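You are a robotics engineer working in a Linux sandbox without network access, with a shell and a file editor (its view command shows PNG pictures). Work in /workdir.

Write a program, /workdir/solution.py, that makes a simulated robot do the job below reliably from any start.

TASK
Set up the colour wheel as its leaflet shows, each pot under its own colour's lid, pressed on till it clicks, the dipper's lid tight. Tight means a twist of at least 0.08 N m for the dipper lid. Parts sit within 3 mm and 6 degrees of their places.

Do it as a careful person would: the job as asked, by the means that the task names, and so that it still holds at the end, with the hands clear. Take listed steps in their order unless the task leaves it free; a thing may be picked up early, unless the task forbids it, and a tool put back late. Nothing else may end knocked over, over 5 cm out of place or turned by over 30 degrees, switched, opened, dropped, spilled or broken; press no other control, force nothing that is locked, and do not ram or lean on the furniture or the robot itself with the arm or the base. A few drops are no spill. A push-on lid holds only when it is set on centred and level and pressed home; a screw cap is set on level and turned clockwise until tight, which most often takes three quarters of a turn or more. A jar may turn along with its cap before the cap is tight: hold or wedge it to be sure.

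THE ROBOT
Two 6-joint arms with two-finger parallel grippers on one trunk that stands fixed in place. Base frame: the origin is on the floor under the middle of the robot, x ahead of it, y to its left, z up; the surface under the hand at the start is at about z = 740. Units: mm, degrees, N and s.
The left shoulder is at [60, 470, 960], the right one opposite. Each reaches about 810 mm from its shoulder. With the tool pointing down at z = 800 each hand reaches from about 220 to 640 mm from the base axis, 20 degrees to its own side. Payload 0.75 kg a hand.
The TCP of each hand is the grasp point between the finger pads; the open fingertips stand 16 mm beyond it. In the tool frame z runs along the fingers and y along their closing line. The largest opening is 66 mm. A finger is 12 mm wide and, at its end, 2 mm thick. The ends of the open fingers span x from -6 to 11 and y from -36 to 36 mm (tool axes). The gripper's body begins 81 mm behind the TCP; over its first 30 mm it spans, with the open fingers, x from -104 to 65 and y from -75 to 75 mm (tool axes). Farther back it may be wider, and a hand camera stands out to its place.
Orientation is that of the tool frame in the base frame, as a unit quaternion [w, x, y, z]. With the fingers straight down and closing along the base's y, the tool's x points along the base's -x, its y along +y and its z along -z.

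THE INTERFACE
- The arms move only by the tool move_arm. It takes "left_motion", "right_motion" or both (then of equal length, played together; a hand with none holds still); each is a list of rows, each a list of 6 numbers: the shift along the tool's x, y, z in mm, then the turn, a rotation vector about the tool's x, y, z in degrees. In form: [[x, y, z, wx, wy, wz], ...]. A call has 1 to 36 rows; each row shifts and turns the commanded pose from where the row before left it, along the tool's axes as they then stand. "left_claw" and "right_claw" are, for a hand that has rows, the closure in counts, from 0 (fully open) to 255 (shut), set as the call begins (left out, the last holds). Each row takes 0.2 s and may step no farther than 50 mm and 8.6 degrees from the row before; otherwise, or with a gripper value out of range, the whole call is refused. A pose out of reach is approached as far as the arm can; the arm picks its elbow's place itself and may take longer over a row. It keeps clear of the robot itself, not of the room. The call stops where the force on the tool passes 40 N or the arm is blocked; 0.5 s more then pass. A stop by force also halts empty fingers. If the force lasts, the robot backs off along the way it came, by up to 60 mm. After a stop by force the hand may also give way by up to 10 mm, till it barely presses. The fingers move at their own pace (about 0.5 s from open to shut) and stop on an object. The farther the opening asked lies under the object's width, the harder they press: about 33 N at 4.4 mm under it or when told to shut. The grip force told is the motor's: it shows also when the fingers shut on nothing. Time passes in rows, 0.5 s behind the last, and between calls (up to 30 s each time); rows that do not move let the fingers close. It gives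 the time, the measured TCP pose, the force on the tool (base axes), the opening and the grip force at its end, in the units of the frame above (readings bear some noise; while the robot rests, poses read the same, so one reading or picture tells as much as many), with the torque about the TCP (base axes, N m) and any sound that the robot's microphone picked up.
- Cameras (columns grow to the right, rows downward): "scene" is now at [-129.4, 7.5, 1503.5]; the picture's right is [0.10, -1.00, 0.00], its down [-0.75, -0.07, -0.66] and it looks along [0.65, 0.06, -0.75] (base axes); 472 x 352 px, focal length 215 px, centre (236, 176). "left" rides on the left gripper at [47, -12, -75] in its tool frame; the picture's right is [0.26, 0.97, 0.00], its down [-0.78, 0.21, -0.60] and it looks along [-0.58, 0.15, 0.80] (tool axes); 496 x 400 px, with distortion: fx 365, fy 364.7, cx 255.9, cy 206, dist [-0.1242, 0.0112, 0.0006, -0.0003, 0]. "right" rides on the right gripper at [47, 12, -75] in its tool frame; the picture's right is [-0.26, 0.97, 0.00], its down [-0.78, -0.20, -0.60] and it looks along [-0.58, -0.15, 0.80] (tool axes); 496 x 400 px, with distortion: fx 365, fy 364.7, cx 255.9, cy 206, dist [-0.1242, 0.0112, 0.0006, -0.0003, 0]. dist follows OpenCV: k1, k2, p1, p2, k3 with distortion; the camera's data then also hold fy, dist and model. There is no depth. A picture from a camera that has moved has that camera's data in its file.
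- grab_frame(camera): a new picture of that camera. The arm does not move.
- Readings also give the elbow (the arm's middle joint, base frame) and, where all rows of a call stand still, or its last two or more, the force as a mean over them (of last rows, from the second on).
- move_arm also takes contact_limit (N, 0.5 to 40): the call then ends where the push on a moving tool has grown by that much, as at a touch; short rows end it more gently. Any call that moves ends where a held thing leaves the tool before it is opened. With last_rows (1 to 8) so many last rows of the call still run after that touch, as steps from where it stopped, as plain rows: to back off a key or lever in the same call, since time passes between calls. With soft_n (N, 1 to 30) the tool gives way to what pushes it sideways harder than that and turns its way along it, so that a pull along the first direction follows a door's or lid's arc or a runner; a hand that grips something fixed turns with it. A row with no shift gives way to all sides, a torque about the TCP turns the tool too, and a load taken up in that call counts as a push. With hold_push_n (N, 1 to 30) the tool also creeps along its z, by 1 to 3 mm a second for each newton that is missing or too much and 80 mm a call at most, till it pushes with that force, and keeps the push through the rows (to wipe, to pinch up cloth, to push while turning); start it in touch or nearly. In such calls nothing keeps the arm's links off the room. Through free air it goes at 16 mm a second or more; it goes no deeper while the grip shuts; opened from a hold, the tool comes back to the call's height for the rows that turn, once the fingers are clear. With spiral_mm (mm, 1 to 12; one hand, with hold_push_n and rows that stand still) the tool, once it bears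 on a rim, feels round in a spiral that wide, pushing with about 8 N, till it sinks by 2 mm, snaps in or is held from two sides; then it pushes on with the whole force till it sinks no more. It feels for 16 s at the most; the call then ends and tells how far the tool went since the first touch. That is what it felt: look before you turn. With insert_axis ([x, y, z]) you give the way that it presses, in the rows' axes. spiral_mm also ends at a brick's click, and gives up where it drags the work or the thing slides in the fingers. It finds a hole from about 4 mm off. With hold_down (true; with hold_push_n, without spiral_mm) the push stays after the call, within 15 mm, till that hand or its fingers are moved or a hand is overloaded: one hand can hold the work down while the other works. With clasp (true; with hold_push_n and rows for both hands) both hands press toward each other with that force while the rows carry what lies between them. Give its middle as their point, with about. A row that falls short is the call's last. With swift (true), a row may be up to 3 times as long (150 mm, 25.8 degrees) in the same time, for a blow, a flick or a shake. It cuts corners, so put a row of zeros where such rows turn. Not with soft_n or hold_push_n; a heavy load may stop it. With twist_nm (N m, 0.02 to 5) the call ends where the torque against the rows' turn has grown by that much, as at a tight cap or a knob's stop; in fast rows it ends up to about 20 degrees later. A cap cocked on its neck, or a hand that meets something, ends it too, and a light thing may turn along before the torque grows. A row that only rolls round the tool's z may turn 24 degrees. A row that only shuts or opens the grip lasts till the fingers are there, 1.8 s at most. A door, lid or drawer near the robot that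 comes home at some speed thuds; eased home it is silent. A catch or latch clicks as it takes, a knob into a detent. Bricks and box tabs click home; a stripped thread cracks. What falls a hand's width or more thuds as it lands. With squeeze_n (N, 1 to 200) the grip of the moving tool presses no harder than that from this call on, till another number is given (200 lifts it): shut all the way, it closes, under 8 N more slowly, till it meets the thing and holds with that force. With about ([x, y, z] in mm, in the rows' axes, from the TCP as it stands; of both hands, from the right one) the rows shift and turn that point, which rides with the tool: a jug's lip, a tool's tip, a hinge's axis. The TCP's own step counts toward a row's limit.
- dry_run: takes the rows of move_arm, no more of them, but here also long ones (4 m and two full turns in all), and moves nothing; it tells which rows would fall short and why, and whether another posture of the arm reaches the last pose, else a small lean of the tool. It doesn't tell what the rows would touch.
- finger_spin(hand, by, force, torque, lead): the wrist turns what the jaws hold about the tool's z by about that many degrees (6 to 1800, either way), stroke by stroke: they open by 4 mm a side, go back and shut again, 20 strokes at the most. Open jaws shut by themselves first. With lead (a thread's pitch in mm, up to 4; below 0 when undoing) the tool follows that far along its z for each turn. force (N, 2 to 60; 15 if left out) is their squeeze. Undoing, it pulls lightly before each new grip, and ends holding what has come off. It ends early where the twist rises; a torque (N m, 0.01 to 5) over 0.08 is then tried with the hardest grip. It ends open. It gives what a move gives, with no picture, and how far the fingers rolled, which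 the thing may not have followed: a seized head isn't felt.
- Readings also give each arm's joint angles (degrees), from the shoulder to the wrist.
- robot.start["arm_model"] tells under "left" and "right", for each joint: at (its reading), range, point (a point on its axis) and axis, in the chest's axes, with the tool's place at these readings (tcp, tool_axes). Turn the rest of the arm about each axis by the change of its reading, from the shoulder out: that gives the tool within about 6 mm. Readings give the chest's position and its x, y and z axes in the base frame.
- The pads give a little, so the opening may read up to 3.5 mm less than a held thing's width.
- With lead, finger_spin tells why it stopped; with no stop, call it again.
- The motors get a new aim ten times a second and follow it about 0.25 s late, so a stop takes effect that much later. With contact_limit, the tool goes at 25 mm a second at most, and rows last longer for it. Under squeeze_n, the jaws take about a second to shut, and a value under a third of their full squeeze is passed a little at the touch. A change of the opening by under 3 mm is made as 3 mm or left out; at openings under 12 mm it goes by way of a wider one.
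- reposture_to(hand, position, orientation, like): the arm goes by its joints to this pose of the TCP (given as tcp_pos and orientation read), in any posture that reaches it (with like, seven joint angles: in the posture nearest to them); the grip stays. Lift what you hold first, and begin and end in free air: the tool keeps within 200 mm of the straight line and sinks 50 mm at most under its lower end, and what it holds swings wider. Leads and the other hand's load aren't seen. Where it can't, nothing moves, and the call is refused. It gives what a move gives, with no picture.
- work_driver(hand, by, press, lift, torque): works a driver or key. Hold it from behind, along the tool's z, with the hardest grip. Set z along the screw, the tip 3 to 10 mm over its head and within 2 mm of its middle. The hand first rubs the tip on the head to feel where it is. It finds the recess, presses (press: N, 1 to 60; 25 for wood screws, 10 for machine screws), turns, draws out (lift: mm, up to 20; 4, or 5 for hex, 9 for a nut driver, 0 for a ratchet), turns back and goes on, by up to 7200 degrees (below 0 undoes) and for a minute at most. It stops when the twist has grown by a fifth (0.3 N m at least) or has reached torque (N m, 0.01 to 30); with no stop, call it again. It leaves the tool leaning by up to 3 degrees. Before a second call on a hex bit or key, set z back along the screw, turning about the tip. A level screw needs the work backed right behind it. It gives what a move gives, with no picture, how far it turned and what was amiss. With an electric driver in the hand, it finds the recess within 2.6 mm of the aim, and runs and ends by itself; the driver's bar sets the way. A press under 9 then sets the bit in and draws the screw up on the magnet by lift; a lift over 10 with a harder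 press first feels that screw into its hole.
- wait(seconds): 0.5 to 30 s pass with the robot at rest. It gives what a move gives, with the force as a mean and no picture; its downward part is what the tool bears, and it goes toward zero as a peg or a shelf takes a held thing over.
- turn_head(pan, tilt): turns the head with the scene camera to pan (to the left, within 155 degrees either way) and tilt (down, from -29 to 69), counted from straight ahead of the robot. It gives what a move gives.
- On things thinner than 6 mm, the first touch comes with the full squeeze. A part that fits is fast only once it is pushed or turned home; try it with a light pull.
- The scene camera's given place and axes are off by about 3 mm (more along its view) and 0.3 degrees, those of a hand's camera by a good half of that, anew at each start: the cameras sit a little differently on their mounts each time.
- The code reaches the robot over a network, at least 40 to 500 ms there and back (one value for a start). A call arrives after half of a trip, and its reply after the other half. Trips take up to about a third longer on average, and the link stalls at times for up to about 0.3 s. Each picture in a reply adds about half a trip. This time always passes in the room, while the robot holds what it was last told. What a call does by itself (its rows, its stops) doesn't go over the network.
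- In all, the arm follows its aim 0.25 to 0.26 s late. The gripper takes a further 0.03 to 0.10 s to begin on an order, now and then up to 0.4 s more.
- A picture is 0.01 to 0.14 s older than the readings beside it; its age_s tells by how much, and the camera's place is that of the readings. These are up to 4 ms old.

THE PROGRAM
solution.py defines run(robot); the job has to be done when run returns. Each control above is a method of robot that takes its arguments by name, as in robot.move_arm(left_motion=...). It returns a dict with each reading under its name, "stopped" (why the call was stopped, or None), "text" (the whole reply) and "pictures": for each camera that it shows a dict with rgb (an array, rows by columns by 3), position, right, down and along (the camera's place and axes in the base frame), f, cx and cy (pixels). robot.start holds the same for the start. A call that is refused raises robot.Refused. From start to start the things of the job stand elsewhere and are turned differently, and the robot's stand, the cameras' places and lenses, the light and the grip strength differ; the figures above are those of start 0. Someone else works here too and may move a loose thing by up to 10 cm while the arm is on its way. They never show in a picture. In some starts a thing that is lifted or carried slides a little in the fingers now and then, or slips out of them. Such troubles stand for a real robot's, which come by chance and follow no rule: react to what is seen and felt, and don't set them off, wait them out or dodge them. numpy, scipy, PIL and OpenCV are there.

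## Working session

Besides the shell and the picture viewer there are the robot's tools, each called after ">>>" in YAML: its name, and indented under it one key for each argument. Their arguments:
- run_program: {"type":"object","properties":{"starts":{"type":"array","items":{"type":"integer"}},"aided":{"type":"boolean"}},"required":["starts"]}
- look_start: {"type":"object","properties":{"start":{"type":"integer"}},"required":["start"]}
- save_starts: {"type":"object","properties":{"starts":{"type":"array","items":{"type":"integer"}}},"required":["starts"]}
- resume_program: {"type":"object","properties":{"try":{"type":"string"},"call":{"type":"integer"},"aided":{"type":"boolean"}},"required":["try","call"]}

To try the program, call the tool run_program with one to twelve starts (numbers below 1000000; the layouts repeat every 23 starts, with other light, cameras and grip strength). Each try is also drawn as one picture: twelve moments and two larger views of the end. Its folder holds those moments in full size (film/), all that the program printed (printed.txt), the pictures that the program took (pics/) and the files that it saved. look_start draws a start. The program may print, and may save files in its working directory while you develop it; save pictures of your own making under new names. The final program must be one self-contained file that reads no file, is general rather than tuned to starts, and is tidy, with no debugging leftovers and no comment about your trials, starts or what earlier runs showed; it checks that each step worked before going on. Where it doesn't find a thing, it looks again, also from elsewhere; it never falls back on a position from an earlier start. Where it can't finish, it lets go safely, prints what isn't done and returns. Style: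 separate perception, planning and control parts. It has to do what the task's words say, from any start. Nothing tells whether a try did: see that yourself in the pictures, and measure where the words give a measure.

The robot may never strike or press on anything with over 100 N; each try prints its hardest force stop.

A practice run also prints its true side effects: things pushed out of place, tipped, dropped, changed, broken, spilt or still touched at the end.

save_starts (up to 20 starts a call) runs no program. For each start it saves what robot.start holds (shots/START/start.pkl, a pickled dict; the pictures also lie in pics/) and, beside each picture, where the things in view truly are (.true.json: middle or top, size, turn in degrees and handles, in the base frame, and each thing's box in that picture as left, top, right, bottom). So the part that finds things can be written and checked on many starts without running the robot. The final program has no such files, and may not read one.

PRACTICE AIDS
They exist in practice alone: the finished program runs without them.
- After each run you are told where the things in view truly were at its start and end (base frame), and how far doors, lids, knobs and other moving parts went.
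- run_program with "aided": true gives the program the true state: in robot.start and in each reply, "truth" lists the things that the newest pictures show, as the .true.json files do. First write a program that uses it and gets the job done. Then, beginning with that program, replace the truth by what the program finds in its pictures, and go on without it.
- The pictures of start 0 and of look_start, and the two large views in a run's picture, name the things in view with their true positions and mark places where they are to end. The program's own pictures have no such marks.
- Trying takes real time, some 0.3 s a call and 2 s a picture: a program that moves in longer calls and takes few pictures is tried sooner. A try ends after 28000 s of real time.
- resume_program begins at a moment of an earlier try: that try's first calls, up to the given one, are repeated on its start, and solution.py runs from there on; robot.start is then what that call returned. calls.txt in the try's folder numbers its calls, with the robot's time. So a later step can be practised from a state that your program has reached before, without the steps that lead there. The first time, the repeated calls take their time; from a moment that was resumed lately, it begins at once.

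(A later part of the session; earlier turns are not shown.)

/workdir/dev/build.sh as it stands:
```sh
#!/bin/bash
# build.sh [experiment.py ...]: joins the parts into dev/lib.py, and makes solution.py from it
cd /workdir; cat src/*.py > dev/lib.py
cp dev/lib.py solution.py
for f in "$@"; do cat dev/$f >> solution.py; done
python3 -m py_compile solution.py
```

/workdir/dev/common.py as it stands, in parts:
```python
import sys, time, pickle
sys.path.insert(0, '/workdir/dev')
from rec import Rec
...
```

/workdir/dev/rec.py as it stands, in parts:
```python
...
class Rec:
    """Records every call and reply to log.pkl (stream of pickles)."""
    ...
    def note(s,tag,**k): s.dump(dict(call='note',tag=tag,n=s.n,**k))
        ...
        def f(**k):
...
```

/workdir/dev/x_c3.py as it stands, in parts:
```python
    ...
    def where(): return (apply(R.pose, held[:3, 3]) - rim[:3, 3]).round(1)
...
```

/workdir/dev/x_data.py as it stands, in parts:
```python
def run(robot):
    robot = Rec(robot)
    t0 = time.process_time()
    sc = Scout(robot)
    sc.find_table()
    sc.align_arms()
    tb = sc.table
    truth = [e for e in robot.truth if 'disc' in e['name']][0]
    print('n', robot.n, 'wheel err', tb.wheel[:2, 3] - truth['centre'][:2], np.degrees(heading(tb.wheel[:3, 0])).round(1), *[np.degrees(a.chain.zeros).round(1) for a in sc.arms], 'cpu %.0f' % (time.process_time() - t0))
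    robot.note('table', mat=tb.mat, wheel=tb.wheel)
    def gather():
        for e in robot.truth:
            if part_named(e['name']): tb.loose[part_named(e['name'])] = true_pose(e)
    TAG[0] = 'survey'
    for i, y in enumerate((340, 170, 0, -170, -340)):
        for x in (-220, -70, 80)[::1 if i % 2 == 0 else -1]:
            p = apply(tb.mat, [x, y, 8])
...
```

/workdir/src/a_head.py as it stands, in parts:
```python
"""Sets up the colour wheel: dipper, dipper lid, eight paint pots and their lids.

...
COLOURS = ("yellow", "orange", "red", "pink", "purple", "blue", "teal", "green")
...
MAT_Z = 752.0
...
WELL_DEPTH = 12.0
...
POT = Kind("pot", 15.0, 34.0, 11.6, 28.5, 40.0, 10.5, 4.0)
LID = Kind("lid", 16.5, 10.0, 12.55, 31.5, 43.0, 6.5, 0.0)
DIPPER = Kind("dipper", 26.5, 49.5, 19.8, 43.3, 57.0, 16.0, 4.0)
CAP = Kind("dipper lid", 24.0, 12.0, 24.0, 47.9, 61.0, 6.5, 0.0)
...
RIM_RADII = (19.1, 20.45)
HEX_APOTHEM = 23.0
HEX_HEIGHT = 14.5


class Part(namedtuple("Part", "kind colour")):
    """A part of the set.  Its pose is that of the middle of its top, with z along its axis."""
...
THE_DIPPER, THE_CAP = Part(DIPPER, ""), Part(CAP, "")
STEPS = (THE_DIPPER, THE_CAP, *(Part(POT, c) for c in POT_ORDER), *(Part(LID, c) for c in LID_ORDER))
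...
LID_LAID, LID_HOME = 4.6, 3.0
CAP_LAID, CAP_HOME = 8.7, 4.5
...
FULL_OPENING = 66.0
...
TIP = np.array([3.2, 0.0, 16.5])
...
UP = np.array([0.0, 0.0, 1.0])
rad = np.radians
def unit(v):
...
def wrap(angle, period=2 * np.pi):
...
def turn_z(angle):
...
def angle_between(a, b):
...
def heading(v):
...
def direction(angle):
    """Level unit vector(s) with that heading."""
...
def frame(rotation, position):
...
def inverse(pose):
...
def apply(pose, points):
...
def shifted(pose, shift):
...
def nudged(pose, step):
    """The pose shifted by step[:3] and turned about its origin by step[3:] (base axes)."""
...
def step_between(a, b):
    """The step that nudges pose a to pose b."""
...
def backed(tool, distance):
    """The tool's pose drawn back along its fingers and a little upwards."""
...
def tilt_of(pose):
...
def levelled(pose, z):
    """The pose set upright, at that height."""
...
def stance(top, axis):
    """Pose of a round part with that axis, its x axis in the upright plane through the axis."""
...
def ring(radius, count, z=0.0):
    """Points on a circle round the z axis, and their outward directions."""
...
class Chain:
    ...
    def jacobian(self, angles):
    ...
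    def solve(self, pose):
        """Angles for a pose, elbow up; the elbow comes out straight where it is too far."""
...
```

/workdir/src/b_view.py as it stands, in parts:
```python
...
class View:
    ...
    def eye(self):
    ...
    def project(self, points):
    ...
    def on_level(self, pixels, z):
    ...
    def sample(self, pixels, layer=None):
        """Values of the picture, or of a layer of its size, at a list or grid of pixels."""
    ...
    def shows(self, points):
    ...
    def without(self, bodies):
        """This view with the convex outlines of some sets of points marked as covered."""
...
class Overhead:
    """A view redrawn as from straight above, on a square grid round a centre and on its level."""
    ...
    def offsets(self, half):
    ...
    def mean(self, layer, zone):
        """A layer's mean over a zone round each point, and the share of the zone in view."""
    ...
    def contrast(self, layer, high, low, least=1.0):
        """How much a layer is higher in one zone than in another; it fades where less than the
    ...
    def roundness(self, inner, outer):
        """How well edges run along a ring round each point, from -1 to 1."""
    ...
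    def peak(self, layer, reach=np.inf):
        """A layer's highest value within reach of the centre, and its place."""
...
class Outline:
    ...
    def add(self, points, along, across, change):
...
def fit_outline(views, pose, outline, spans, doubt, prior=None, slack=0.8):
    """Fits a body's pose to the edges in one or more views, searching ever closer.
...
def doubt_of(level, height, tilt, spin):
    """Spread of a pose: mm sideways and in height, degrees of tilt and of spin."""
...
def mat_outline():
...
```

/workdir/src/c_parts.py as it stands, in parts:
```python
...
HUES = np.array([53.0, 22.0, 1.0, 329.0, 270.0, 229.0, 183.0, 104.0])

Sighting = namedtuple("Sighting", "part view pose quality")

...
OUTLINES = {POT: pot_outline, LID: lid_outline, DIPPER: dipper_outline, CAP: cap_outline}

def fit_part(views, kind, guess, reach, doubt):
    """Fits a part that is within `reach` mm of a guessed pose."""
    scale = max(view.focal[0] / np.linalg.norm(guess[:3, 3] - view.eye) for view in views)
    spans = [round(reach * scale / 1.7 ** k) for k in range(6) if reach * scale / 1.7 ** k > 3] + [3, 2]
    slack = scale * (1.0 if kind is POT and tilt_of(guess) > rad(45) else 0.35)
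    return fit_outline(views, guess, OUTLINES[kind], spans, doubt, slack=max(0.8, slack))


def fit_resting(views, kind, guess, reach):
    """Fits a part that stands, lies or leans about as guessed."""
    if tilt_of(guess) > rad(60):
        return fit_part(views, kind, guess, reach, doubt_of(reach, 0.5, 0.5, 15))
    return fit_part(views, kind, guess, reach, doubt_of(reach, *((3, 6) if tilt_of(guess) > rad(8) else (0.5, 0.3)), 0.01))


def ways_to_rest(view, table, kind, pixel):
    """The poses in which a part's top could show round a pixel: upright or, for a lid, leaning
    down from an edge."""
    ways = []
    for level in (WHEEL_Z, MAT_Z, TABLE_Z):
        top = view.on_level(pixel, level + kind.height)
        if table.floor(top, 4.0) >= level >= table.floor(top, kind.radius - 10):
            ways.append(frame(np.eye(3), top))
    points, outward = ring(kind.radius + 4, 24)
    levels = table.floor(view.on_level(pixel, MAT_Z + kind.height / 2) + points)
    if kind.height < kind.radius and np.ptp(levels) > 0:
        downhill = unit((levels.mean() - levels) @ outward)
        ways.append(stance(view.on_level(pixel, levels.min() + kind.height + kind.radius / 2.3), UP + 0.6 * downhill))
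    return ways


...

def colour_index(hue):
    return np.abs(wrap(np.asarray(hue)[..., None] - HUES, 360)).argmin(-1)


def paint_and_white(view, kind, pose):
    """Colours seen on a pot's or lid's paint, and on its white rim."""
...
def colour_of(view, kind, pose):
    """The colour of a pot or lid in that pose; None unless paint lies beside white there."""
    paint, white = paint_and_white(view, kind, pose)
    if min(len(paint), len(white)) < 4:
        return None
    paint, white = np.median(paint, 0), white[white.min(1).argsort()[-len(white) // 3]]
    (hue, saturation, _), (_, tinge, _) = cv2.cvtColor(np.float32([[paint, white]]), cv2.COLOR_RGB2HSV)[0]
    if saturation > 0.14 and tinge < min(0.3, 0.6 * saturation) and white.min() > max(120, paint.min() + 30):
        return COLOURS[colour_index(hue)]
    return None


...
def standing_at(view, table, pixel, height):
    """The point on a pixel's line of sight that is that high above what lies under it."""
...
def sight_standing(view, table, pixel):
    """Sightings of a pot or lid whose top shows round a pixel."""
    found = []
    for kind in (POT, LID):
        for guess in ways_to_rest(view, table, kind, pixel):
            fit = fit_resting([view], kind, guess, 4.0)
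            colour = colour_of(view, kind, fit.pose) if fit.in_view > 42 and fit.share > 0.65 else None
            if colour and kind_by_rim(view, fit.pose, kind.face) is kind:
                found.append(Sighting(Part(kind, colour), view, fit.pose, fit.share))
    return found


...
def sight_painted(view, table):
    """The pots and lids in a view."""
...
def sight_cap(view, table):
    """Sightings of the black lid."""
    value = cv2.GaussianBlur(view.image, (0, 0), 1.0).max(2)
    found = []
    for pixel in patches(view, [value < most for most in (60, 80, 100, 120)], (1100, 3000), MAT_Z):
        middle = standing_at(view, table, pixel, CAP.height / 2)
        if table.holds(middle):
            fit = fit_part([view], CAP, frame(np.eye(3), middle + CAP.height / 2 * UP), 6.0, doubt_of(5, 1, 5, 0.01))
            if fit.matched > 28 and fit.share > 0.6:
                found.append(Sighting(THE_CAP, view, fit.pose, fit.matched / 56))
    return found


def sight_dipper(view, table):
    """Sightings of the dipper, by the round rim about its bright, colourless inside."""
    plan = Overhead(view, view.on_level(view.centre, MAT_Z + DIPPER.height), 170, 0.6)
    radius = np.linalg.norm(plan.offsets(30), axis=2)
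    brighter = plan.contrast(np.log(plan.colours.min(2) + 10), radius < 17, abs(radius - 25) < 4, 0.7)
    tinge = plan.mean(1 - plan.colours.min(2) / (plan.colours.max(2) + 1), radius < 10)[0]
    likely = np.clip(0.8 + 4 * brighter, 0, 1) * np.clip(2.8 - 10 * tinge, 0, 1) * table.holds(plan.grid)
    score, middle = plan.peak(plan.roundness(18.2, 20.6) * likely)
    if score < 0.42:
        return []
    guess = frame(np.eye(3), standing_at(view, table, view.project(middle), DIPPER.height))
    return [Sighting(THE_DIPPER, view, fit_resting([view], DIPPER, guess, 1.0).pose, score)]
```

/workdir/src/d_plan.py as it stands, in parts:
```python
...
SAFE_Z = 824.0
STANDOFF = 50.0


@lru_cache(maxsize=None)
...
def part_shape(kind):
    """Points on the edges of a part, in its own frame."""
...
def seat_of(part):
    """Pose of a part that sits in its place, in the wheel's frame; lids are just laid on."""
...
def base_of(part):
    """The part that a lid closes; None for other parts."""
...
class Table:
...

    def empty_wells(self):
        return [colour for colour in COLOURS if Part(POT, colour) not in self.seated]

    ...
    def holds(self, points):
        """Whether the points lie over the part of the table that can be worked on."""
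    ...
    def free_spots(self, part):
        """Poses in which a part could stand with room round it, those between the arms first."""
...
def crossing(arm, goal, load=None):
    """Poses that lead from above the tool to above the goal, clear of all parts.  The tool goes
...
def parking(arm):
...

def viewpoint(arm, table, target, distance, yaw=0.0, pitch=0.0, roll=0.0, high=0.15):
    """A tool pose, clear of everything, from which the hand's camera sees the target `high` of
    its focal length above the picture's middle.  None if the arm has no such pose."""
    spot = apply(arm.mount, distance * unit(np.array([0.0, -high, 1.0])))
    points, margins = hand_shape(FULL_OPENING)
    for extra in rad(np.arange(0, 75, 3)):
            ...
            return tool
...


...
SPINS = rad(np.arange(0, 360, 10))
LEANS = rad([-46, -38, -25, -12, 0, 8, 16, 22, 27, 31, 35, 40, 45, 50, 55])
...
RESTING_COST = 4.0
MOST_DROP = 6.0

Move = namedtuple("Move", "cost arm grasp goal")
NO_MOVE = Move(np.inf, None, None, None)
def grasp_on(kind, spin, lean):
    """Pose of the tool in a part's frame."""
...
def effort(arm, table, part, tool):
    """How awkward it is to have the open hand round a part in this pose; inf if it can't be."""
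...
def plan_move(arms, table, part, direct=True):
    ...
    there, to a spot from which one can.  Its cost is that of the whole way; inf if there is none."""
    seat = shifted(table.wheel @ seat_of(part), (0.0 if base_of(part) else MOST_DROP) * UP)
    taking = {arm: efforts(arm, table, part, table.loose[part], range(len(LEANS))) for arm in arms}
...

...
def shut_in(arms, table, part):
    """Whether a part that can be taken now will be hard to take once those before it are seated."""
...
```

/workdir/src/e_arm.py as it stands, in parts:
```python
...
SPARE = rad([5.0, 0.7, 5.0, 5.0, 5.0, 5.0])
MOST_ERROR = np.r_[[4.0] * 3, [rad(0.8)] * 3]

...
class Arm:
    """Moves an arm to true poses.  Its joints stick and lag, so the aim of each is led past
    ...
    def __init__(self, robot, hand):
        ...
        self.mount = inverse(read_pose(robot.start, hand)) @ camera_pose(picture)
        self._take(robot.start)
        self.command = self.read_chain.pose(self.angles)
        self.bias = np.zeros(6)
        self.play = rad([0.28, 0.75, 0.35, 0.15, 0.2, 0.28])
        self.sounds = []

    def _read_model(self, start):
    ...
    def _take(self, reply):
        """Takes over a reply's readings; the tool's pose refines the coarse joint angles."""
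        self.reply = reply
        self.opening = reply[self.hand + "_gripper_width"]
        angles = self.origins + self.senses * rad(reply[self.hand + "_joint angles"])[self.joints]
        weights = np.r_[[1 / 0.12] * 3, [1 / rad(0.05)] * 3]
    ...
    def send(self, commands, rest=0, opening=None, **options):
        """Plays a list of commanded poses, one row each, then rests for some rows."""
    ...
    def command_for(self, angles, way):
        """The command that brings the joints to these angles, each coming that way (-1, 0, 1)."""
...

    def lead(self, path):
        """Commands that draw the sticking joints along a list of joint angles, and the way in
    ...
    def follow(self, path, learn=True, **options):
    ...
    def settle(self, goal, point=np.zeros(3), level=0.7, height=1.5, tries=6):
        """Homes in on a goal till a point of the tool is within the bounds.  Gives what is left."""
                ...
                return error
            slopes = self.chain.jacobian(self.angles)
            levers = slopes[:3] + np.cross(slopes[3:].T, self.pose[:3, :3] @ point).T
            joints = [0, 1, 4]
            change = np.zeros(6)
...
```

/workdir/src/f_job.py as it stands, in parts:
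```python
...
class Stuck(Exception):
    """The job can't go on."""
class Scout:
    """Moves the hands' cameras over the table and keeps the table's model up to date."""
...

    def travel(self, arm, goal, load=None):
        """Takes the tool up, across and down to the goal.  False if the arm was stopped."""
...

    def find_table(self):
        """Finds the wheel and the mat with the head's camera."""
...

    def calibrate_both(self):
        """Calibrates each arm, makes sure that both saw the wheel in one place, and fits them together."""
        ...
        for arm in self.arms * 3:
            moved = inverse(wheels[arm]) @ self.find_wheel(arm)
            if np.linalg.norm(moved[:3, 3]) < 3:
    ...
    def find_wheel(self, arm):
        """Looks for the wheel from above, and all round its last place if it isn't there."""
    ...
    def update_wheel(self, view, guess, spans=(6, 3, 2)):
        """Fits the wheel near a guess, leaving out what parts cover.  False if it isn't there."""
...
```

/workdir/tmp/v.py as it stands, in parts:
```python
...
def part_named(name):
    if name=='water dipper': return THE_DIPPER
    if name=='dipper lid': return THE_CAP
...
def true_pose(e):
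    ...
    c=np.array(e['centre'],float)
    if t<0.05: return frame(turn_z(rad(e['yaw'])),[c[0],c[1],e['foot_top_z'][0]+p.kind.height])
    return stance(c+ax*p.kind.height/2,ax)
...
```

```bash
cd /workdir && python3 - <<'E'
p='src/c_parts.py'; s=open(p).read()
a=s.index('def fit_resting'); b=s.index('def ways_to_rest')
s=s[:a]+'''def resting_doubt(pose):
    """How far from a guess a part may be that lies, leans or stands."""
    if tilt_of(pose) > rad(60):
        return doubt_of(5, 0.5, 0.5, 15)
    return doubt_of(5, 3, 6, 0.01) if tilt_of(pose) > rad(8) else doubt_of(5, 0.5, 0.3, 0.01)


'''+s[b:]
s=s.replace('''def fit_part(views, kind, guess, reach, doubt):
    """Fits a part that is within `reach` mm of a guessed pose."""
    scale = max(view.focal[0] / np.linalg.norm(guess[:3, 3] - view.eye) for view in views)''','''def fit_part(view, kind, guess, reach, doubt=None):
    """Fits a part that is within `reach` mm of a guessed pose; without a doubt, a resting one."""
    scale = view.focal[0] / np.linalg.norm(guess[:3, 3] - view.eye)''')
s=s.replace("    return fit_outline(views, guess, OUTLINES[kind], spans, doubt, slack=max(0.8, slack))","    doubt = resting_doubt(guess) if doubt is None else doubt\n    return fit_outline([view], guess, OUTLINES[kind], spans, doubt, slack=max(0.8, slack))")
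s=s.replace("fit_resting([view], ","fit_part(view, ").replace("fit_part([view], ","fit_part(view, ")
s=s.replace('"part view pose quality"','"part eye pose quality"').replace("colour), view, fit","colour), view.eye, fit").replace("THE_CAP, view, fit","THE_CAP, view.eye, fit")
a=s.index('def sight_dipper')
s=s[:a]+'''def search_rim(view, centre, reach):
    """The likeliest place for the dipper's rim near a centre and on its level: a round edge about
    a bright, colourless inside.  Gives its score, about 0.7 at best, and the place."""
    plan = Overhead(view, centre, reach + 32, 0.6)
    radius = np.linalg.norm(plan.offsets(30), axis=2)
    brighter = plan.contrast(np.log(plan.colours.min(2) + 10), radius < 17, abs(radius - 25) < 4, 0.7)
    tinge = plan.mean(1 - plan.colours.min(2) / (plan.colours.max(2) + 1), radius < 10)[0]
    likely = np.clip(0.8 + 4 * brighter, 0, 1) * np.clip(2.8 - 10 * tinge, 0, 1)
    return plan.peak(plan.roundness(18.2, 20.6) * np.maximum(likely, 0.8 * (reach < 20)), reach)


def sight_dipper(view, table):
    score, middle = search_rim(view, view.on_level(view.centre, MAT_Z + DIPPER.height), 140)
    if score < 0.42 or not table.holds(middle):
        return []
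    guess = frame(np.eye(3), standing_at(view, table, view.project(middle), DIPPER.height))
    return [Sighting(THE_DIPPER, view.eye, fit_part(view, DIPPER, guess, 1.0).pose, score)]


def sight_parts(view, table):
    """Sightings of the parts that aren't seated yet."""
    view = view.without([apply(table.wheel @ seat, part_shape(part.kind)) for part, seat in table.seated.items()])
    found = sight_painted(view, table)
    found += [] if THE_CAP in table.seated else sight_cap(view, table)
    found += [] if THE_DIPPER in table.seated else sight_dipper(view, table)
    return [sighting for sighting in found if sighting.part not in table.seated]


def mistaken(sighting, poses):
    """Whether a sighting shows the top of another part, of the same colour, whose pose is known."""
    sight = unit(sighting.pose[:3, 3] - sighting.eye)
    return any(part != sighting.part and part.colour == sighting.part.colour
               and np.linalg.norm(np.cross(sight, pose[:3, 3] - sighting.eye)) < 10 for part, pose in poses.items())


def agree(sightings):
    """The pose of each part on which most sightings agree."""
    def support(one):
        return one.quality / 2 + sum(other.quality for other in sightings if other.part == one.part
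                                     and np.linalg.norm(other.pose[:3, 3] - one.pose[:3, 3]) < 8
                                     and angle_between(other.pose[:3, 2], one.pose[:3, 2]) < rad(15))

    poses = {}
    for sighting in sorted(sightings, key=support, reverse=True):
        if sighting.part not in poses and not mistaken(sighting, poses):
            poses[sighting.part] = sighting.pose
    return poses


def recognise(view, part, guess, doubt=None):
    """The pose of a part that is expected within about 8 mm of a guess; None if it isn't there."""
    if part.kind is DIPPER:
        score, middle = search_rim(view, guess[:3, 3], 8)
        return fit_part(view, DIPPER, frame(guess[:3, :3], middle), 1.0, doubt).pose if score > 0.25 else None
    fits = []
    for offset in np.vstack([np.zeros(3), ring(6.0, 6)[0]]):
        fits.append(fit_part(view, part.kind, shifted(guess, offset), 4.0, doubt))
        if fits[-1].share > 0.85:
            break
    fit = max(fits, key=lambda fit: fit.matched)
    if fit.matched < 18 or fit.share < 0.55:
        return None
    if part.colour:
        paint = paint_and_white(view, part.kind, fit.pose)[0]
        if len(paint) == 0 or abs(wrap(hsv_of(paint.mean(0))[0] - HUES[COLOURS.index(part.colour)], 360)) > 35:
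            return None
    return fit.pose


def orient_dipper(sights):
    """The heading of a flat of the dipper's foot, from (view, pose)s of the standing dipper."""
    spins = rad(np.arange(0, 60, 0.5))
    normals = direction(spins[:, None] + np.arange(6) * np.pi / 3)[:, :, None]
    edges = HEX_APOTHEM * normals + np.linspace(-12, 12, 12)[:, None] * np.cross(UP, normals)
    scores = np.zeros(len(spins))
    for view, pose in sights:
        near = normals @ unit((view.eye - pose[:3, 3]) * [1, 1, 0]) > 0.1
        for height in HEX_HEIGHTS:
            points = pose[:3, 3] + edges + (height - DIPPER.height) * UP
            inside, outside = (view.sample(view.project(points + step * normals).reshape(len(spins), -1, 2)).mean(2)
                               for step in (-0.7, 0.7))
            drop = np.tanh(5 * np.log((inside + 10) / (outside + 10))).reshape(points.shape[:3])
            scores += (drop * near * view.shows(points.reshape(len(spins), -1, 3)).reshape(drop.shape)).sum((1, 2))
    return spins[gaussian_filter1d(scores, 3, mode="wrap").argmax()]
'''
s=s.replace('''def colour_index(hue):''','''def hsv_of(colour):
    return cv2.cvtColor(np.float32([[colour]]), cv2.COLOR_RGB2HSV)[0, 0]


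def colour_index(hue):''')
s=s.replace("(hue, saturation, _), (_, tinge, _) = cv2.cvtColor(np.float32([[paint, white]]), cv2.COLOR_RGB2HSV)[0]","(hue, saturation, _), tinge = hsv_of(paint), hsv_of(white)[1]")
open(p,'w').write(s)

p='src/a_head.py'; s=open(p).read()
s=s.replace("HEX_APOTHEM = 23.0\nHEX_HEIGHT = 14.5\n","HEX_APOTHEM, HEX_HEIGHTS = 23.0, (2.5, 14.5)\n")
open(p,'w').write(s)

p='src/d_plan.py'; s=open(p).read()
s=s.replace('''    def empty_wells(self):''','''    def seat(self, part):
        """Where a part is to be laid; a lid goes where the part that it closes really sits."""
        seat = seat_of(part)
        if base_of(part) in self.seated:
            seat[:2, 3] = self.seated[base_of(part)][:2, 3]
        return self.wheel @ seat

    def empty_wells(self):''')
s=s.replace("seat = shifted(table.wheel @ seat_of(part), (0.0","seat = shifted(table.seat(part), (0.0")
s+='''

def blocker_of(arms, table, part):
    """A loose neighbour that keeps the hands from a part and can itself be moved; None if none."""
    def distance(other):
        return np.linalg.norm(table.loose[other][:3, 3] - table.loose[part][:3, 3])

    for other in sorted(table.loose, key=distance)[1:4]:
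        cleared = copy.copy(table)
        cleared.loose = {key: pose for key, pose in table.loose.items() if key != other}
        if plan_move(arms, cleared, part).arm and plan_move(arms, table, other, direct=False).arm:
            return other
    return None


def plan_release(arm, table, part, held, goal, drops=(0.0,)):
    """The tool's pose for letting go of a part at a goal, or one of `drops` above it; None if there
    is none.  `held` is the part's pose in the tool's frame."""
    spins = SPINS[::len(SPINS) // (2 if tilt_of(goal) > rad(60) else 6 if part.kind is DIPPER else len(SPINS))]
    options = [(drop / 3, shifted(goal, drop * UP) @ frame(turn_z(spin), 0.0) @ inverse(held))
               for drop in drops for spin in spins]
    costs = [extra + effort(arm, table, part, tool) for extra, tool in options]
    return options[int(np.argmin(costs))][1] if np.isfinite(min(costs)) else None


def hovering(tool):
    """A pose above a place of release, from which the camera sees past the load onto its seat."""
    return shifted(tool, HOVER * UP - tool[:3, :3] @ [17.0, 0.0, 40.0] * [1, 1, 0])


def plan_strokes(arms, table, cap):
    """The arm, and the tool's poses along a clockwise stroke, for screwing a cap that stands so."""
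    strokes = []
    for arm in arms:
        spins = heading(cap[:3, 3] - arm.chain.shoulder) + np.linspace(STROKE / 2, -STROKE / 2, 19)
        for lean in LEANS[LEANS > 0]:
            tools = [frame(np.eye(3), cap[:3, 3]) @ grasp_on(CAP, spin, lean) for spin in spins]
            strokes.append((max(effort(arm, table, THE_CAP, tool) for tool in tools[::6]), arm, tools))
    cost, arm, tools = min(strokes, key=lambda stroke: stroke[0])
    return (arm, tools) if np.isfinite(cost) else (None, None)
'''
s=s.replace("STANDOFF = 50.0\n","STANDOFF = 50.0\nHOVER = 43.0\n").replace("MOST_DROP = 6.0\n","MOST_DROP = 6.0\nSTROKE = rad(90)\n")
open(p,'w').write(s)

p='src/e_arm.py'; s=open(p).read()
s=s.replace("MOST_ERROR = np.r_","STIFFNESS = 1000 * np.array([60.0, 240.0, 250.0, 25.0, 110.0, 10.0])\nMOST_ERROR = np.r_")
s=s.replace("        self.sounds = []\n","")
s=s.replace("        self._take(robot.start)\n","        self.heard = \"\"\n        self._take(robot.start)\n")
s=s.replace("        self.reply = reply\n","        self.reply = reply\n        self.heard += str(reply.get(\"heard\", \"\"))\n")
s=s.replace('''            slopes = self.chain.jacobian(self.angles)
            levers = slopes[:3] + np.cross(slopes[3:].T, self.pose[:3, :3] @ point).T
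''','''            levers = self.levers(self.angles, point)
''')
s=s.replace('''    def lead(self, path):''','''    def levers(self, angles, point):
        """How a point of the tool moves with each joint."""
        slopes = self.chain.jacobian(angles)
        return slopes[:3] + np.cross(slopes[3:].T, self.chain.pose(angles)[:3, :3] @ point).T

    def pushing(self, angles, point, force, way=np.zeros(6)):
        """The command with which a point of the tool, held up at these angles, pushes down with
        a force.  The shoulder is on its way down; the other joints come the given way."""
        give = self.levers(angles, point).T @ (-force * UP) / STIFFNESS
        return self.command_for(angles + give, np.where(np.arange(6) == 1, 1.0, way))

    def grip(self, opening, squeeze=200.0):
        self.send([], rest=4, opening=opening, squeeze_n=squeeze)

    def lead(self, path):''')
open(p,'w').write(s)

p='src/f_job.py'; s=open(p).read()
a=s.index('    def travel'); b=s.index('    def find_table')
s=s[:a]+'''    def travel(self, arm, goal, opening=FULL_OPENING, load=None):
        """Takes the tool up, across and down to the goal.  False if the arm was stopped."""
        for other in self.out - {arm}:
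            self.park(other)
        self.out.add(arm)
        up, *across = crossing(arm, goal, load)
        return ((up[2, 3] < arm.pose[2, 3] + 3 or arm.move(up, speed=110.0))
                and arm.move(*across, speed=220.0 if load is None else 170.0, opening=opening)
                and (across[-1][2, 3] < goal[2, 3] + 1 or arm.move(goal, speed=110.0)))

    def park(self, arm):
        up, *across = crossing(arm, parking(arm))
        arm.move(up, speed=110.0)
        arm.move(*across, speed=220.0, opening=FULL_OPENING)
        self.out.discard(arm)

'''+s[b:]
s+='''
    def look_down(self, point):
        """A view from high above a point, by the nearer hand that can give one; None if none can."""
        for arm in sorted(self.arms, key=lambda arm: -arm.side * point[1] - 40 * (arm in self.out)):
            goal = viewpoint(arm, self.table, point, 290, pitch=rad(-21), high=0.2)
            if goal is not None and self.travel(arm, goal):
                return arm.view()
        return None

    def survey(self):
        """Looks over the whole table: first for the mat's edges, then for all parts."""
        table = self.table
        views = [view for view in map(self.look_down, survey_spots(table, 0)) if view]
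        table.mat = fit_outline(views, table.mat, mat_outline(), (24, 12, 6, 3), doubt_of(8, 0.1, 0.02, 1.5), slack=1.5).pose
        table.loose = agree([sighting for view in views for sighting in sight_parts(view, table)])
        missing = [part for part in STEPS if part not in table.loose]
        if missing:
            self.search(missing, survey_spots(table, 1) + survey_spots(table, 2))

    def search(self, wanted, spots):
        """Looks at one spot after another till the wanted parts are found, and takes note of others
        that have moved."""
        table, sightings = self.table, []
        known = {part: pose for part, pose in table.loose.items() if part not in wanted}
        for view in filter(None, map(self.look_down, spots)):
            sightings += [sighting for sighting in sight_parts(view, table) if not mistaken(sighting, known)]
            found = agree(sightings)
            table.loose.update({part: pose for part, pose in found.items() if part not in table.loose
                                or np.linalg.norm(pose[:3, 3] - table.loose[part][:3, 3]) > 10})
            for part in wanted:
                if part in table.loose and (pose := recognise(view, part, table.loose[part])) is not None:
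                    table.loose[part] = found[part] = pose
            if all(part in found for part in wanted):
                return
        raise Stuck(", ".join(f"the {part}" for part in wanted if part not in found) + " could not be found")

    def locate(self, part):
        """Makes sure where a loose part is, looking ever farther round its last place."""
        place = self.table.loose[part][:3, 3]
        spots = [spot for round_ in range(3) for spot in survey_spots(self.table, round_)]
        self.search([part], [place, *(place + ring(70.0, 4)[0]), *sorted(spots, key=lambda spot: np.linalg.norm(spot - place))])

    def locate_foot(self):
        """Finds out how the dipper's six-sided foot is turned."""
        table, sights = self.table, []
        pose = table.loose[THE_DIPPER]
        arm = max(self.arms, key=lambda arm: arm.side * pose[1, 3])
        for yaw in rad([-40, 0, 40]):
            goal = viewpoint(arm, table, pose[:3, 3] - 35 * UP, 185, yaw, rad(-10), high=0.0)
            if goal is not None and self.travel(arm, goal):
                view = arm.view()
                if (seen := recognise(view, THE_DIPPER, pose)) is not None:
                    sights.append((view, seen))
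        if len(sights) < 2 or np.ptp([seen[:3, 3] for _, seen in sights], axis=0).max() > 5:
            return False
        table.loose[THE_DIPPER] = frame(turn_z(orient_dipper(sights)), sights[-1][1][:3, 3])
        return True
'''
open(p,'w').write(s)

p='src/d_plan.py'; s=open(p).read()
s=s.replace('''def viewpoint(''','''def survey_spots(table, sweep):
    """Points to look at, row by row; each of three sweeps covers the gaps of those before it."""
    xs, ys = (((-225, -75, 75), range(340, -341, -170)), ((-225, -75, 75), range(-425, 426, 170)),
              ((-290, -150, 0), range(480, -481, -120)))[sweep]
    return [apply(table.mat, [x, y, 8.0]) for row, y in enumerate(ys) for x in xs[::-1 if row % 2 else 1]]


def viewpoint(''')
open(p,'w').write(s)
E
cat > src/g_work.py <<'E'


# ======================================================================================
# The job: setting up the wheel
# ======================================================================================

ATTEMPTS = 8
HELD_DOUBT = doubt_of(3, 3, 4, 0.01)
PRESS_FORCES = (10.0, 17.0, 24.0, 30.0)
SCREW_PUSH, SCREW_SQUEEZE, SCREW_TWIST = 5.0, 22.0, 0.2


class Job(Scout):
    """Carries the parts to the wheel in the leaflet's order and fastens them."""

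    def __init__(self, robot):
        super().__init__(robot)
        self.done = []
        self.load = None

    def perform(self):
        self.find_table()
        self.calibrate_both()
        self.survey()
        for part in STEPS:
            if shut_in(self.arms, self.table, part):
                self.carry(part, direct=False)
        for part in STEPS:
            self.install(part)

    def install(self, part):
        for _ in range(ATTEMPTS):
            arm = self.carry(part)
            if arm and self.inspect(arm, part) and self.fasten(arm, part):
                self.done.append(part)
                return
        raise Stuck(f"the {part} would not go into its place")

    def carry(self, part, direct=True):
        """Makes one move with a loose part.  Gives the arm if that has left it in its seat."""
        table = self.table
        self.locate(part)
        if part == THE_DIPPER and not self.locate_foot():
            return None
        move = plan_move(self.arms, table, part, direct)
        if move.arm is None:
            if direct:
                self.make_room(part)
            return None
        held = self.pick(move.arm, part, move.grasp)
        if held is None:
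            return None
        if move.goal is None:
            return move.arm if self.seat(move.arm, part, held) else None
        self.set_down(move.arm, part, held, move.goal)
        return None

    def make_room(self, part):
        other = blocker_of(self.arms, self.table, part)
        if other is None:
            raise Stuck(f"no hand can take the {part} to its place")
        self.carry(other, direct=False)

    def pick(self, arm, part, grasp):
        """Takes hold of a loose part.  Gives its pose in the tool's frame, or None."""
        table, kind = self.table, part.kind
        if not self.travel(arm, backed(table.loose[part] @ grasp, STANDOFF), kind.opening):
            return None
        pose = recognise(arm.view(), part, table.loose[part])
        if pose is None:
            return None
        table.loose[part], tool = pose, pose @ grasp
        if not arm.move(backed(tool, 15), tool, speed=60.0):
            return None
        arm.settle(tool, TIP, level=1.2, tries=3)
        arm.grip(0.0)
        if abs(arm.opening - kind.width) > 3:
            self.let_go(arm, part)
            return None
        arm.heard = ""
        held = inverse(arm.pose) @ table.loose.pop(part)
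        held[1, 3] = 0.0
        return held

    def let_go(self, arm, part):
        arm.grip(part.kind.opening)
        arm.move(backed(arm.pose, STANDOFF), speed=70.0)

    def hover(self, arm, part, held, tool):
        """Brings a held part above its place of release.  Gives a view from there and the part's
        pose in the tool's frame, which is None if it has slipped out."""
        load = apply(held, part_shape(part.kind))
        for _ in range(3):
            if self.travel(arm, hovering(tool), None, load) or abs(arm.opening - part.kind.width) > 4:
                break
        if abs(arm.opening - part.kind.width) > 4:
            self.table.loose[part] = levelled(arm.pose @ held, MAT_Z + part.kind.height)
            return None, None
        view = arm.view()
        seen = recognise(view, part, arm.pose @ held, HELD_DOUBT)
        return view, held if seen is None else inverse(arm.pose) @ seen

    def lower(self, arm, part, held, tool, entry):
        """Lowers a held part straight down, aiming anew `entry` mm above the end.  Gives how far
        short of the end it stays."""
        above = shifted(tool, entry * UP)
        arm.move(shifted(tool, (HOVER - 5) * UP), above, speed=60.0)
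        arm.settle(above, apply(held, -part.kind.height * UP))
        arm.move(tool, speed=20.0, learn=False)
        return arm.pose[2, 3] - tool[2, 3]

    def set_down(self, arm, part, held, goal):
        """Stands a held part on a free spot."""
        table = self.table
        tool = self.release_on(arm, part, held, goal)
        _, held = self.hover(arm, part, held, tool)
        if held is not None:
            self.lower(arm, part, held, self.release_on(arm, part, held, goal), 8.0)
            table.loose[part] = frame(goal[:3, :3], (arm.pose @ held)[:3, 3] * [1, 1, 0] + goal[2, 3] * UP)
            self.let_go(arm, part)

    def release_on(self, arm, part, held, goal):
        tool = plan_release(arm, self.table, part, held, goal, (0.5, 3.0))
        if tool is None:
            raise Stuck(f"there is no place to put the {part} down")
        return tool

    def seat(self, arm, part, held):
        """Lays a held part into its seat and lets go of it.  False if it has ended elsewhere."""
        table, base = self.table, base_of(part)
        depth = part.kind.height - {LID: LID_LAID, CAP: CAP_LAID}[part.kind] if base else WELL_DEPTH
        drops = (-1.0,) if base else (1.0, 3.5, MOST_DROP)
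        tool = plan_release(arm, table, part, held, table.seat(part), drops)
        for _ in range(4):
            if tool is None:
                break
            view, held = self.hover(arm, part, held, tool)
            if held is None:
                return False
            if not self.check_seat(view.without([apply(arm.pose @ held, part_shape(part.kind))]), base):
                self.set_down(arm, part, held, table.free_spots(part)[0])
                self.find_wheel(arm)
                return False
            seat = table.seat(part)
            tool = plan_release(arm, table, part, held, seat, drops)
            if tool is None:
                break
            drop = (tool @ held)[2, 3] - seat[2, 3]
            short = self.lower(arm, part, held, tool, depth - drop + 2.5)
            if short > 0.6 * (depth - drop):
                short = self.wiggle(arm, part, held, tool)
            if short < 0.6 * (depth - drop) or part.kind is CAP:
                table.seated[part] = inverse(table.wheel) @ seat
                self.let_go(arm, part)
                return True
        self.set_down(arm, part, held, table.free_spots(part)[0])
        return False

    def check_seat(self, view, base):
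        """Brings the wheel, and the part that a lid is to close, up to date from a close view."""
        table = self.table
        found = self.update_wheel(view, table.wheel, (12, 6, 3, 2))
        if base and (seen := recognise(view, base, table.wheel @ table.seated[base], doubt_of(3, 0.5, 1.5, 0.01))) is not None:
            table.seated[base] = inverse(table.wheel) @ seen
            return True
        return found

    def wiggle(self, arm, part, held, tool):
        """Feels for the way in with a part that has landed on an edge.  Gives how far short it stays."""
        middle = apply(tool, held[:3, 3])
        if part.kind is DIPPER:
            poses = [shifted(nudged(shifted(tool, -tool[:3, 3]), np.r_[0, 0, 0, 0, 0, spin]),
                             middle + turn_z(spin) @ (tool[:3, 3] - middle)) for spin in rad([8, -8, 15, -15, 0])]
        else:
            poses = [shifted(tool, offset) for offset in np.vstack([ring(2.0, 6)[0], ring(2.0, 6)[0][:1], np.zeros(3)])]
        start = arm.pose[2, 3]
        for pose in poses:
            arm.follow([arm.chain.solve(pose)], learn=False)
            if arm.pose[2, 3] < start - 3:
                break
        arm.follow([arm.chain.solve(tool)], learn=False)
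        return arm.pose[2, 3] - tool[2, 3]

    def inspect(self, arm, part):
        """Whether a part that has just been let go sits well in its seat; if not, it counts as loose."""
        table, view = self.table, arm.view()
        self.update_wheel(view, table.wheel)
        seat = table.seat(part)
        pose = recognise(view, part, seat, doubt_of(3, 3, 4, 0.01))
        if pose is not None:
            off = pose[:3, 3] - seat[:3, 3]
            if np.hypot(*off[:2]) < 2.8 and abs(off[2]) < 3 and tilt_of(pose) < rad(5):
                table.seated[part] = inverse(table.wheel) @ recognise(view, part, seat, doubt_of(3, 0.5, 1.5, 0.01))
                return True
        self.unseat(part, seat if pose is None else pose)
        return False

    def unseat(self, part, pose):
        del self.table.seated[part]
        self.table.loose[part] = pose

    def fasten(self, arm, part):
        fast = self.press(arm, part) if part.kind is LID else self.screw() if part.kind is CAP else True
        if not fast:
            self.unseat(part, self.table.wheel @ self.table.seated[part])
        return fast

    def press(self, arm, part):
        """Presses on a lid's middle with the shut fingers' lower corner till it snaps."""
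        top, rotation = (self.table.wheel @ self.table.seated[part])[:3, 3], arm.pose[:3, :3]
        corner = TIP + np.clip(-25 * rotation[2, 0], -5, 5) * np.array([1.0, 0.0, 0.0])
        tool = frame(rotation, top - rotation @ corner)
        if "snap" not in arm.heard:
            arm.grip(0.0)
            arm.move(shifted(tool, 12 * UP), shifted(tool, 3 * UP), speed=50.0)
            arm.settle(shifted(tool, 3 * UP), corner)
            arm.move(shifted(tool, -2 * UP), speed=15.0, learn=False)
            angles = arm.angles
            for force in PRESS_FORCES:
                if not arm.send([arm.pushing(angles, corner, force - less) for less in (4, 2, 0)]) or "snap" in arm.heard:
                    break
            arm.move(shifted(arm.pose, 12 * UP), backed(tool, STANDOFF - 8), speed=60.0, learn=False)
        return "snap" in arm.heard

    def screw(self):
        """Turns the dipper's lid clockwise, stroke by stroke, till it resists and sits low and level."""
        table = self.table
        for _ in range(5):
            cap = table.wheel @ table.seated[THE_CAP]
            arm, tools = plan_strokes(self.arms, table, cap)
            if arm is None or not self.travel(arm, backed(tools[0], STANDOFF)):
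                return False
            arm.move(backed(tools[0], 15), speed=60.0)
            tight = any(self.stroke(arm, [shifted(tool, -0.7 * count * UP) for tool in tools]) for count in range(3))
            arm.move(backed(arm.pose, STANDOFF), speed=70.0)
            view = arm.view()
            self.update_wheel(view, table.wheel)
            cap = recognise(view, THE_CAP, cap, doubt_of(2, 3, 3, 0.01))
            if cap is None or tilt_of(cap) > rad(5):
                return False
            table.seated[THE_CAP] = inverse(table.wheel) @ cap
            if tight and table.seated[THE_CAP][2, 3] < DIPPER.height - WELL_DEPTH + CAP_HOME + 1.8:
                return True
        return False

    def stroke(self, arm, tools):
        """Goes back round the lid with open jaws, grips it and turns it.  True if it resists."""
        nearest = int(np.argmin([np.linalg.norm(step_between(arm.pose, tool)[3:]) for tool in tools]))
        arm.move(*tools[nearest::-3], tools[0], speed=150.0)
        arm.settle(tools[0], TIP, level=1.2, height=1.0, tries=3)
        arm.grip(0.0, SCREW_SQUEEZE)
        path = [arm.chain.solve(tool) for tool in tools]
        commands = [arm.pushing(angles, TIP, SCREW_PUSH, np.sign(angles - before) * [1, 0, 0, 1, 0, 1])
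                    for before, angles in zip(path, path[1:])]
        tight = not arm.send(commands, twist_nm=SCREW_TWIST) and abs(arm.opening - CAP.width) < 3
        arm.send([arm.command_for(arm.angles, 0.0)])
        arm.grip(FULL_OPENING)
        return tight

    def finish(self):
        for arm in self.arms:
            self.park(arm)


def run(robot):
    job = Job(robot)
    try:
        job.perform()
    except (Stuck, robot.Refused) as trouble:
        print(f"Stopped: {trouble}.")
        print("Not done:", ", ".join(str(part) for part in STEPS if part not in job.done))
    job.finish()
E
cat > dev/hook.py <<'E'


import sys, time, pickle, functools, traceback
sys.path.insert(0, '/workdir/dev')
from rec import Rec
np.set_printoptions(precision=1, suppress=True, linewidth=200)
TAG = ['']
ROBOT = [None]
TRACE = open('trace.txt', 'w', buffering=1)
DEPTH = [0]
def log(*a): print('%4d' % ROBOT[0].n, ' ' * DEPTH[0], *a, file=TRACE)
_view = Arm.view
def _logged_view(self, picture=None):
    v = _view(self, picture)
    self.robot.note(TAG[0] or sys._getframe(1).f_code.co_name, hand=self.hand, camera=v.pose, tool=self.pose, opening=self.opening)
    return v
Arm.view = _logged_view

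def part_named(name):
    if name == 'water dipper': return THE_DIPPER
    if name == 'dipper lid': return THE_CAP
    w = name.split()
    if name.endswith('paint pot'): return Part(POT, w[0])
    if name.endswith('pot lid'): return Part(LID, w[0])

def true_pose(e):
    p = part_named(e['name']); t = rad(e['tilt']); ax = np.array([-np.sin(t), 0, np.cos(t)])
    c = np.array(e['centre'], float)
    if t < 0.05: return frame(turn_z(rad(e['yaw'])), [c[0], c[1], e['foot_top_z'][0] + p.kind.height])
    return stance(c + ax * p.kind.height / 2, ax)

def show(x):
    if isinstance(x, Arm): return x.hand[0].upper()
    if isinstance(x, Part): return str(x)
    if isinstance(x, Move): return 'Move(%.1f %s lean %s goal %s)' % (x.cost, show(x.arm), x.arm and round(np.degrees(np.arccos(-x.grasp[2, 2])) * np.sign(x.grasp[2, 0] * -1)), show(x.goal))
    if isinstance(x, np.ndarray) and x.shape == (4, 4): return '%s<%.1f@%.0f' % (x[:3, 3], np.degrees(tilt_of(x)), np.degrees(heading(x[:3, 2])))
    if isinstance(x, (float, np.floating)): return '%.2f' % x
    if isinstance(x, tuple): return '(' + ' '.join(show(y) for y in x) + ')'
    if isinstance(x, (View, Table, list, Scout)): return ''
    return str(x)

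def truth_of(part):
    return [(e['centre'], e['tilt'], e['yaw']) for e in ROBOT[0].truth or [] if part_named(e['name']) == part]

def traced(f, enter=True):
    @functools.wraps(f)
    def g(*a, **k):
        head = f.__name__ + ' ' + ' '.join(filter(None, (show(x) for x in a)))
        if enter: log('>', head); DEPTH[0] += 1
        try: r = f(*a, **k)
        finally: DEPTH[0] -= enter
        log('<', f.__name__ if enter else head, '=', show(r), *(truth_of(a[1]) if f.__name__ == 'recognise' else ()))
        return r
    return g

for name in ('install', 'carry', 'make_room', 'seat', 'set_down', 'screw', 'press', 'survey', 'calibrate_both', 'drag_wheel', 'review', 'turn_over'):
    if hasattr(Job, name): setattr(Job, name, traced(getattr(Job, name)))
for name in ('pick', 'hover', 'lower', 'wiggle', 'inspect', 'stroke', 'find_wheel', 'locate', 'locate_foot', 'check_seat'):
    if hasattr(Job, name): setattr(Job, name, traced(getattr(Job, name), False))
recognise, orient_dipper = traced(recognise, False), traced(orient_dipper, False)
Arm.settle = traced(Arm.settle, False)
_plan_move = plan_move
def plan_move(arms, table, part, direct=True):
    m = _plan_move(arms, table, part, direct); log('plan', str(part), show(table.loose[part]), show(m)); return m
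_take = Arm._take
def _logged_take(self, reply):
    _take(self, reply)
    if reply.get('stopped') or reply.get('heard'): log('!!', self.hand, reply.get('stopped'), reply.get('heard'), self.pose[:3, 3], reply[self.hand + '_force'], reply[self.hand + '_moment'], self.opening)
Arm._take = _logged_take
_update = Scout.update_wheel
def _logged_update(self, view, guess, *a):
    old = self.table.wheel; ok = _update(self, view, guess, *a)
    log('wheel', ok, step_between(old, self.table.wheel)[:3], '%.1f' % np.degrees(step_between(old, self.table.wheel)[5])); return ok
Scout.update_wheel = _logged_update

def snapshot(job):
    state = {k: v for k, v in job.__dict__.items() if k not in ('robot', 'arms', 'out', 'table')}
    arms = [{k: (v.__dict__ if isinstance(v, Chain) else v) for k, v in a.__dict__.items() if k not in ('robot', 'reply')} for a in job.arms]
    t = job.table
    return dict(arms=arms, out=[a.hand for a in job.out], done=[STEPS.index(p) for p in job.done], mat=t.mat, wheel=t.wheel,
                loose={STEPS.index(p): v for p, v in t.loose.items()}, seated={STEPS.index(p): v for p, v in t.seated.items()})
_carry = Job.carry
def _saved_carry(self, part, *a, **k):
    self.robot.note('state', part=STEPS.index(part), state=snapshot(self)); return _carry(self, part, *a, **k)
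Job.carry = _saved_carry

_run = run
def run(robot):
    ROBOT[0] = robot = Rec(robot)
    t0 = time.process_time()
    try: _run(robot)
    except Exception: log(traceback.format_exc()); print(traceback.format_exc()[-600:])
    print('calls', robot.n, 'cpu %.0f' % (time.process_time() - t0))
E
dev/build.sh hook.py; python3 -c "
import sys; sys.path.insert(0,'dev'); import lib"
```

```text
(no output)
```

>>> run_program:
  starts: [1,2]
  aided: true

```text
start 1: the program ran to its end; ended at 989 s after 695 calls; force stops 0; side effects: none; picture: runs/016_start1/film.png
truly, at the start (base frame, mm): colour wheel disc middle [510.0, 10.0, 760.0], turned -90.0 degrees; yellow paint pot middle [380.0, 12.0, 757.0], turned -96.0 degrees; orange paint pot middle [651.0, 188.0, 769.0], turned -71.0 degrees; red paint pot middle [448.0, 196.0, 769.0], turned 104.0 degrees; pink paint pot middle [569.0, 226.0, 769.0], turned -90.0 degrees; purple paint pot middle [354.0, 272.0, 757.0], turned 89.0 degrees; blue paint pot middle [440.0, 277.0, 769.0], turned -152.0 degrees; teal paint pot middle [506.0, 218.0, 769.0], turned 82.0 degrees; green paint pot middle [444.0, 347.0, 769.0], turned 143.0 degrees; water dipper middle [623.0, 329.0, 777.0], turned 30.0 degrees; yellow pot lid middle [504.0, -269.0, 757.0], turned 128.0 degrees; orange pot lid middle [374.0, -303.0, 745.0], turned 36.0 degrees; red pot lid middle [654.0, -165.0, 757.0], turned 63.0 degrees; pink pot lid middle [472.0, -154.0, 757.0], turned 1.0 degrees; purple pot lid middle [560.0, -129.0, 757.0], turned 7.0 degrees; blue pot lid middle [433.0, -206.0, 757.0], turned -90.0 degrees
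truly, at the end (base frame, mm): colour wheel disc middle [511.0, 10.0, 760.0], turned -90.0 degrees; yellow paint pot middle [579.0, 10.0, 774.0], turned -34.0 degrees; orange paint pot middle [559.0, -38.0, 774.0], turned -151.0 degrees; red paint pot middle [510.0, -58.0, 774.0], turned 25.0 degrees; pink paint pot middle [462.0, -38.0, 774.0], turned -160.0 degrees; purple paint pot middle [354.0, 272.0, 757.0], turned 89.0 degrees; blue paint pot middle [440.0, 277.0, 769.0], turned -152.0 degrees; teal paint pot middle [506.0, 218.0, 769.0], turned 82.0 degrees; green paint pot middle [347.0, 9.0, 757.0], turned 142.0 degrees; water dipper middle [511.0, 10.0, 782.0], turned -32.0 degrees; yellow pot lid middle [504.0, -269.0, 757.0], turned 128.0 degrees; orange pot lid middle [374.0, -303.0, 745.0], turned 36.0 degrees; red pot lid middle [654.0, -165.0, 757.0], turned 63.0 degrees; pink pot lid middle [472.0, -154.0, 757.0], turned 1.0 degrees; purple pot lid middle [560.0, -129.0, 757.0], turned 7.0 degrees; blue pot lid middle [433.0, -206.0, 757.0], turned -90.0 degrees
Stopped: the green pot would not go into its place.
Not done: green pot, teal pot, blue pot, purple pot, green lid, teal lid, blue lid, purple lid, pink lid, red lid, orange lid, yellow lid
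calls 695 cpu 36

start 2: the program ran to its end; ended at 795 s after 523 calls; force stops 0; side effects: none; picture: runs/016_start2/film.png
truly, at the start (base frame, mm): colour wheel disc middle [510.0, 60.0, 760.0], turned -90.0 degrees; yellow paint pot middle [501.0, 276.0, 769.0], turned -90.0 degrees; orange paint pot middle [587.0, 211.0, 769.0], turned 103.0 degrees; red paint pot middle [446.0, 207.0, 769.0], turned -98.0 degrees; pink paint pot middle [657.0, 160.0, 769.0], turned -76.0 degrees; purple paint pot middle [348.0, 334.0, 757.0], turned -104.0 degrees; blue paint pot middle [342.0, 278.0, 757.0], turned 42.0 degrees; teal paint pot middle [378.0, 219.0, 757.0], turned -46.0 degrees; green paint pot middle [427.0, 317.0, 769.0], turned 145.0 degrees; water dipper middle [533.0, 412.0, 777.0], turned 28.0 degrees; yellow pot lid middle [495.0, -223.0, 757.0], turned -155.0 degrees; orange pot lid middle [401.0, -283.0, 757.0], turned -45.0 degrees; red pot lid middle [569.0, -156.0, 757.0], turned -90.0 degrees; pink pot lid middle [322.0, -42.0, 745.0], turned 99.0 degrees; purple pot lid middle [647.0, -109.0, 757.0], turned 147.0 degrees; blue pot lid middle [364.0, -132.0, 745.0], turned -36.0 degrees
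truly, at the end (base frame, mm): colour wheel disc middle [512.0, 58.0, 760.0], turned -90.0 degrees; yellow paint pot middle [580.0, 58.0, 774.0], turned -60.0 degrees; orange paint pot middle [559.0, 10.0, 774.0], turned 83.0 degrees; red paint pot middle [511.0, -10.0, 774.0], turned -88.0 degrees; pink paint pot middle [463.0, 11.0, 774.0], turned -83.0 degrees; purple paint pot middle [348.0, 334.0, 757.0], turned -104.0 degrees; blue paint pot middle [342.0, 278.0, 757.0], turned 42.0 degrees; teal paint pot middle [378.0, 219.0, 757.0], turned -46.0 degrees; green paint pot middle [346.0, 20.0, 757.0], turned 148.0 degrees; water dipper middle [512.0, 58.0, 782.0], turned -32.0 degrees; yellow pot lid middle [495.0, -223.0, 757.0], turned -155.0 degrees; orange pot lid middle [401.0, -283.0, 757.0], turned -44.0 degrees; red pot lid middle [569.0, -156.0, 757.0], turned -90.0 degrees; pink pot lid middle [322.0, -42.0, 745.0], turned 99.0 degrees; purple pot lid middle [647.0, -109.0, 757.0], turned 147.0 degrees; blue pot lid middle [364.0, -132.0, 745.0], turned -36.0 degrees
Stopped: the green pot would not go into its place.
Not done: green pot, teal pot, blue pot, purple pot, green lid, teal lid, blue lid, purple lid, pink lid, red lid, orange lid, yellow lid
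calls 523 cpu 30
```

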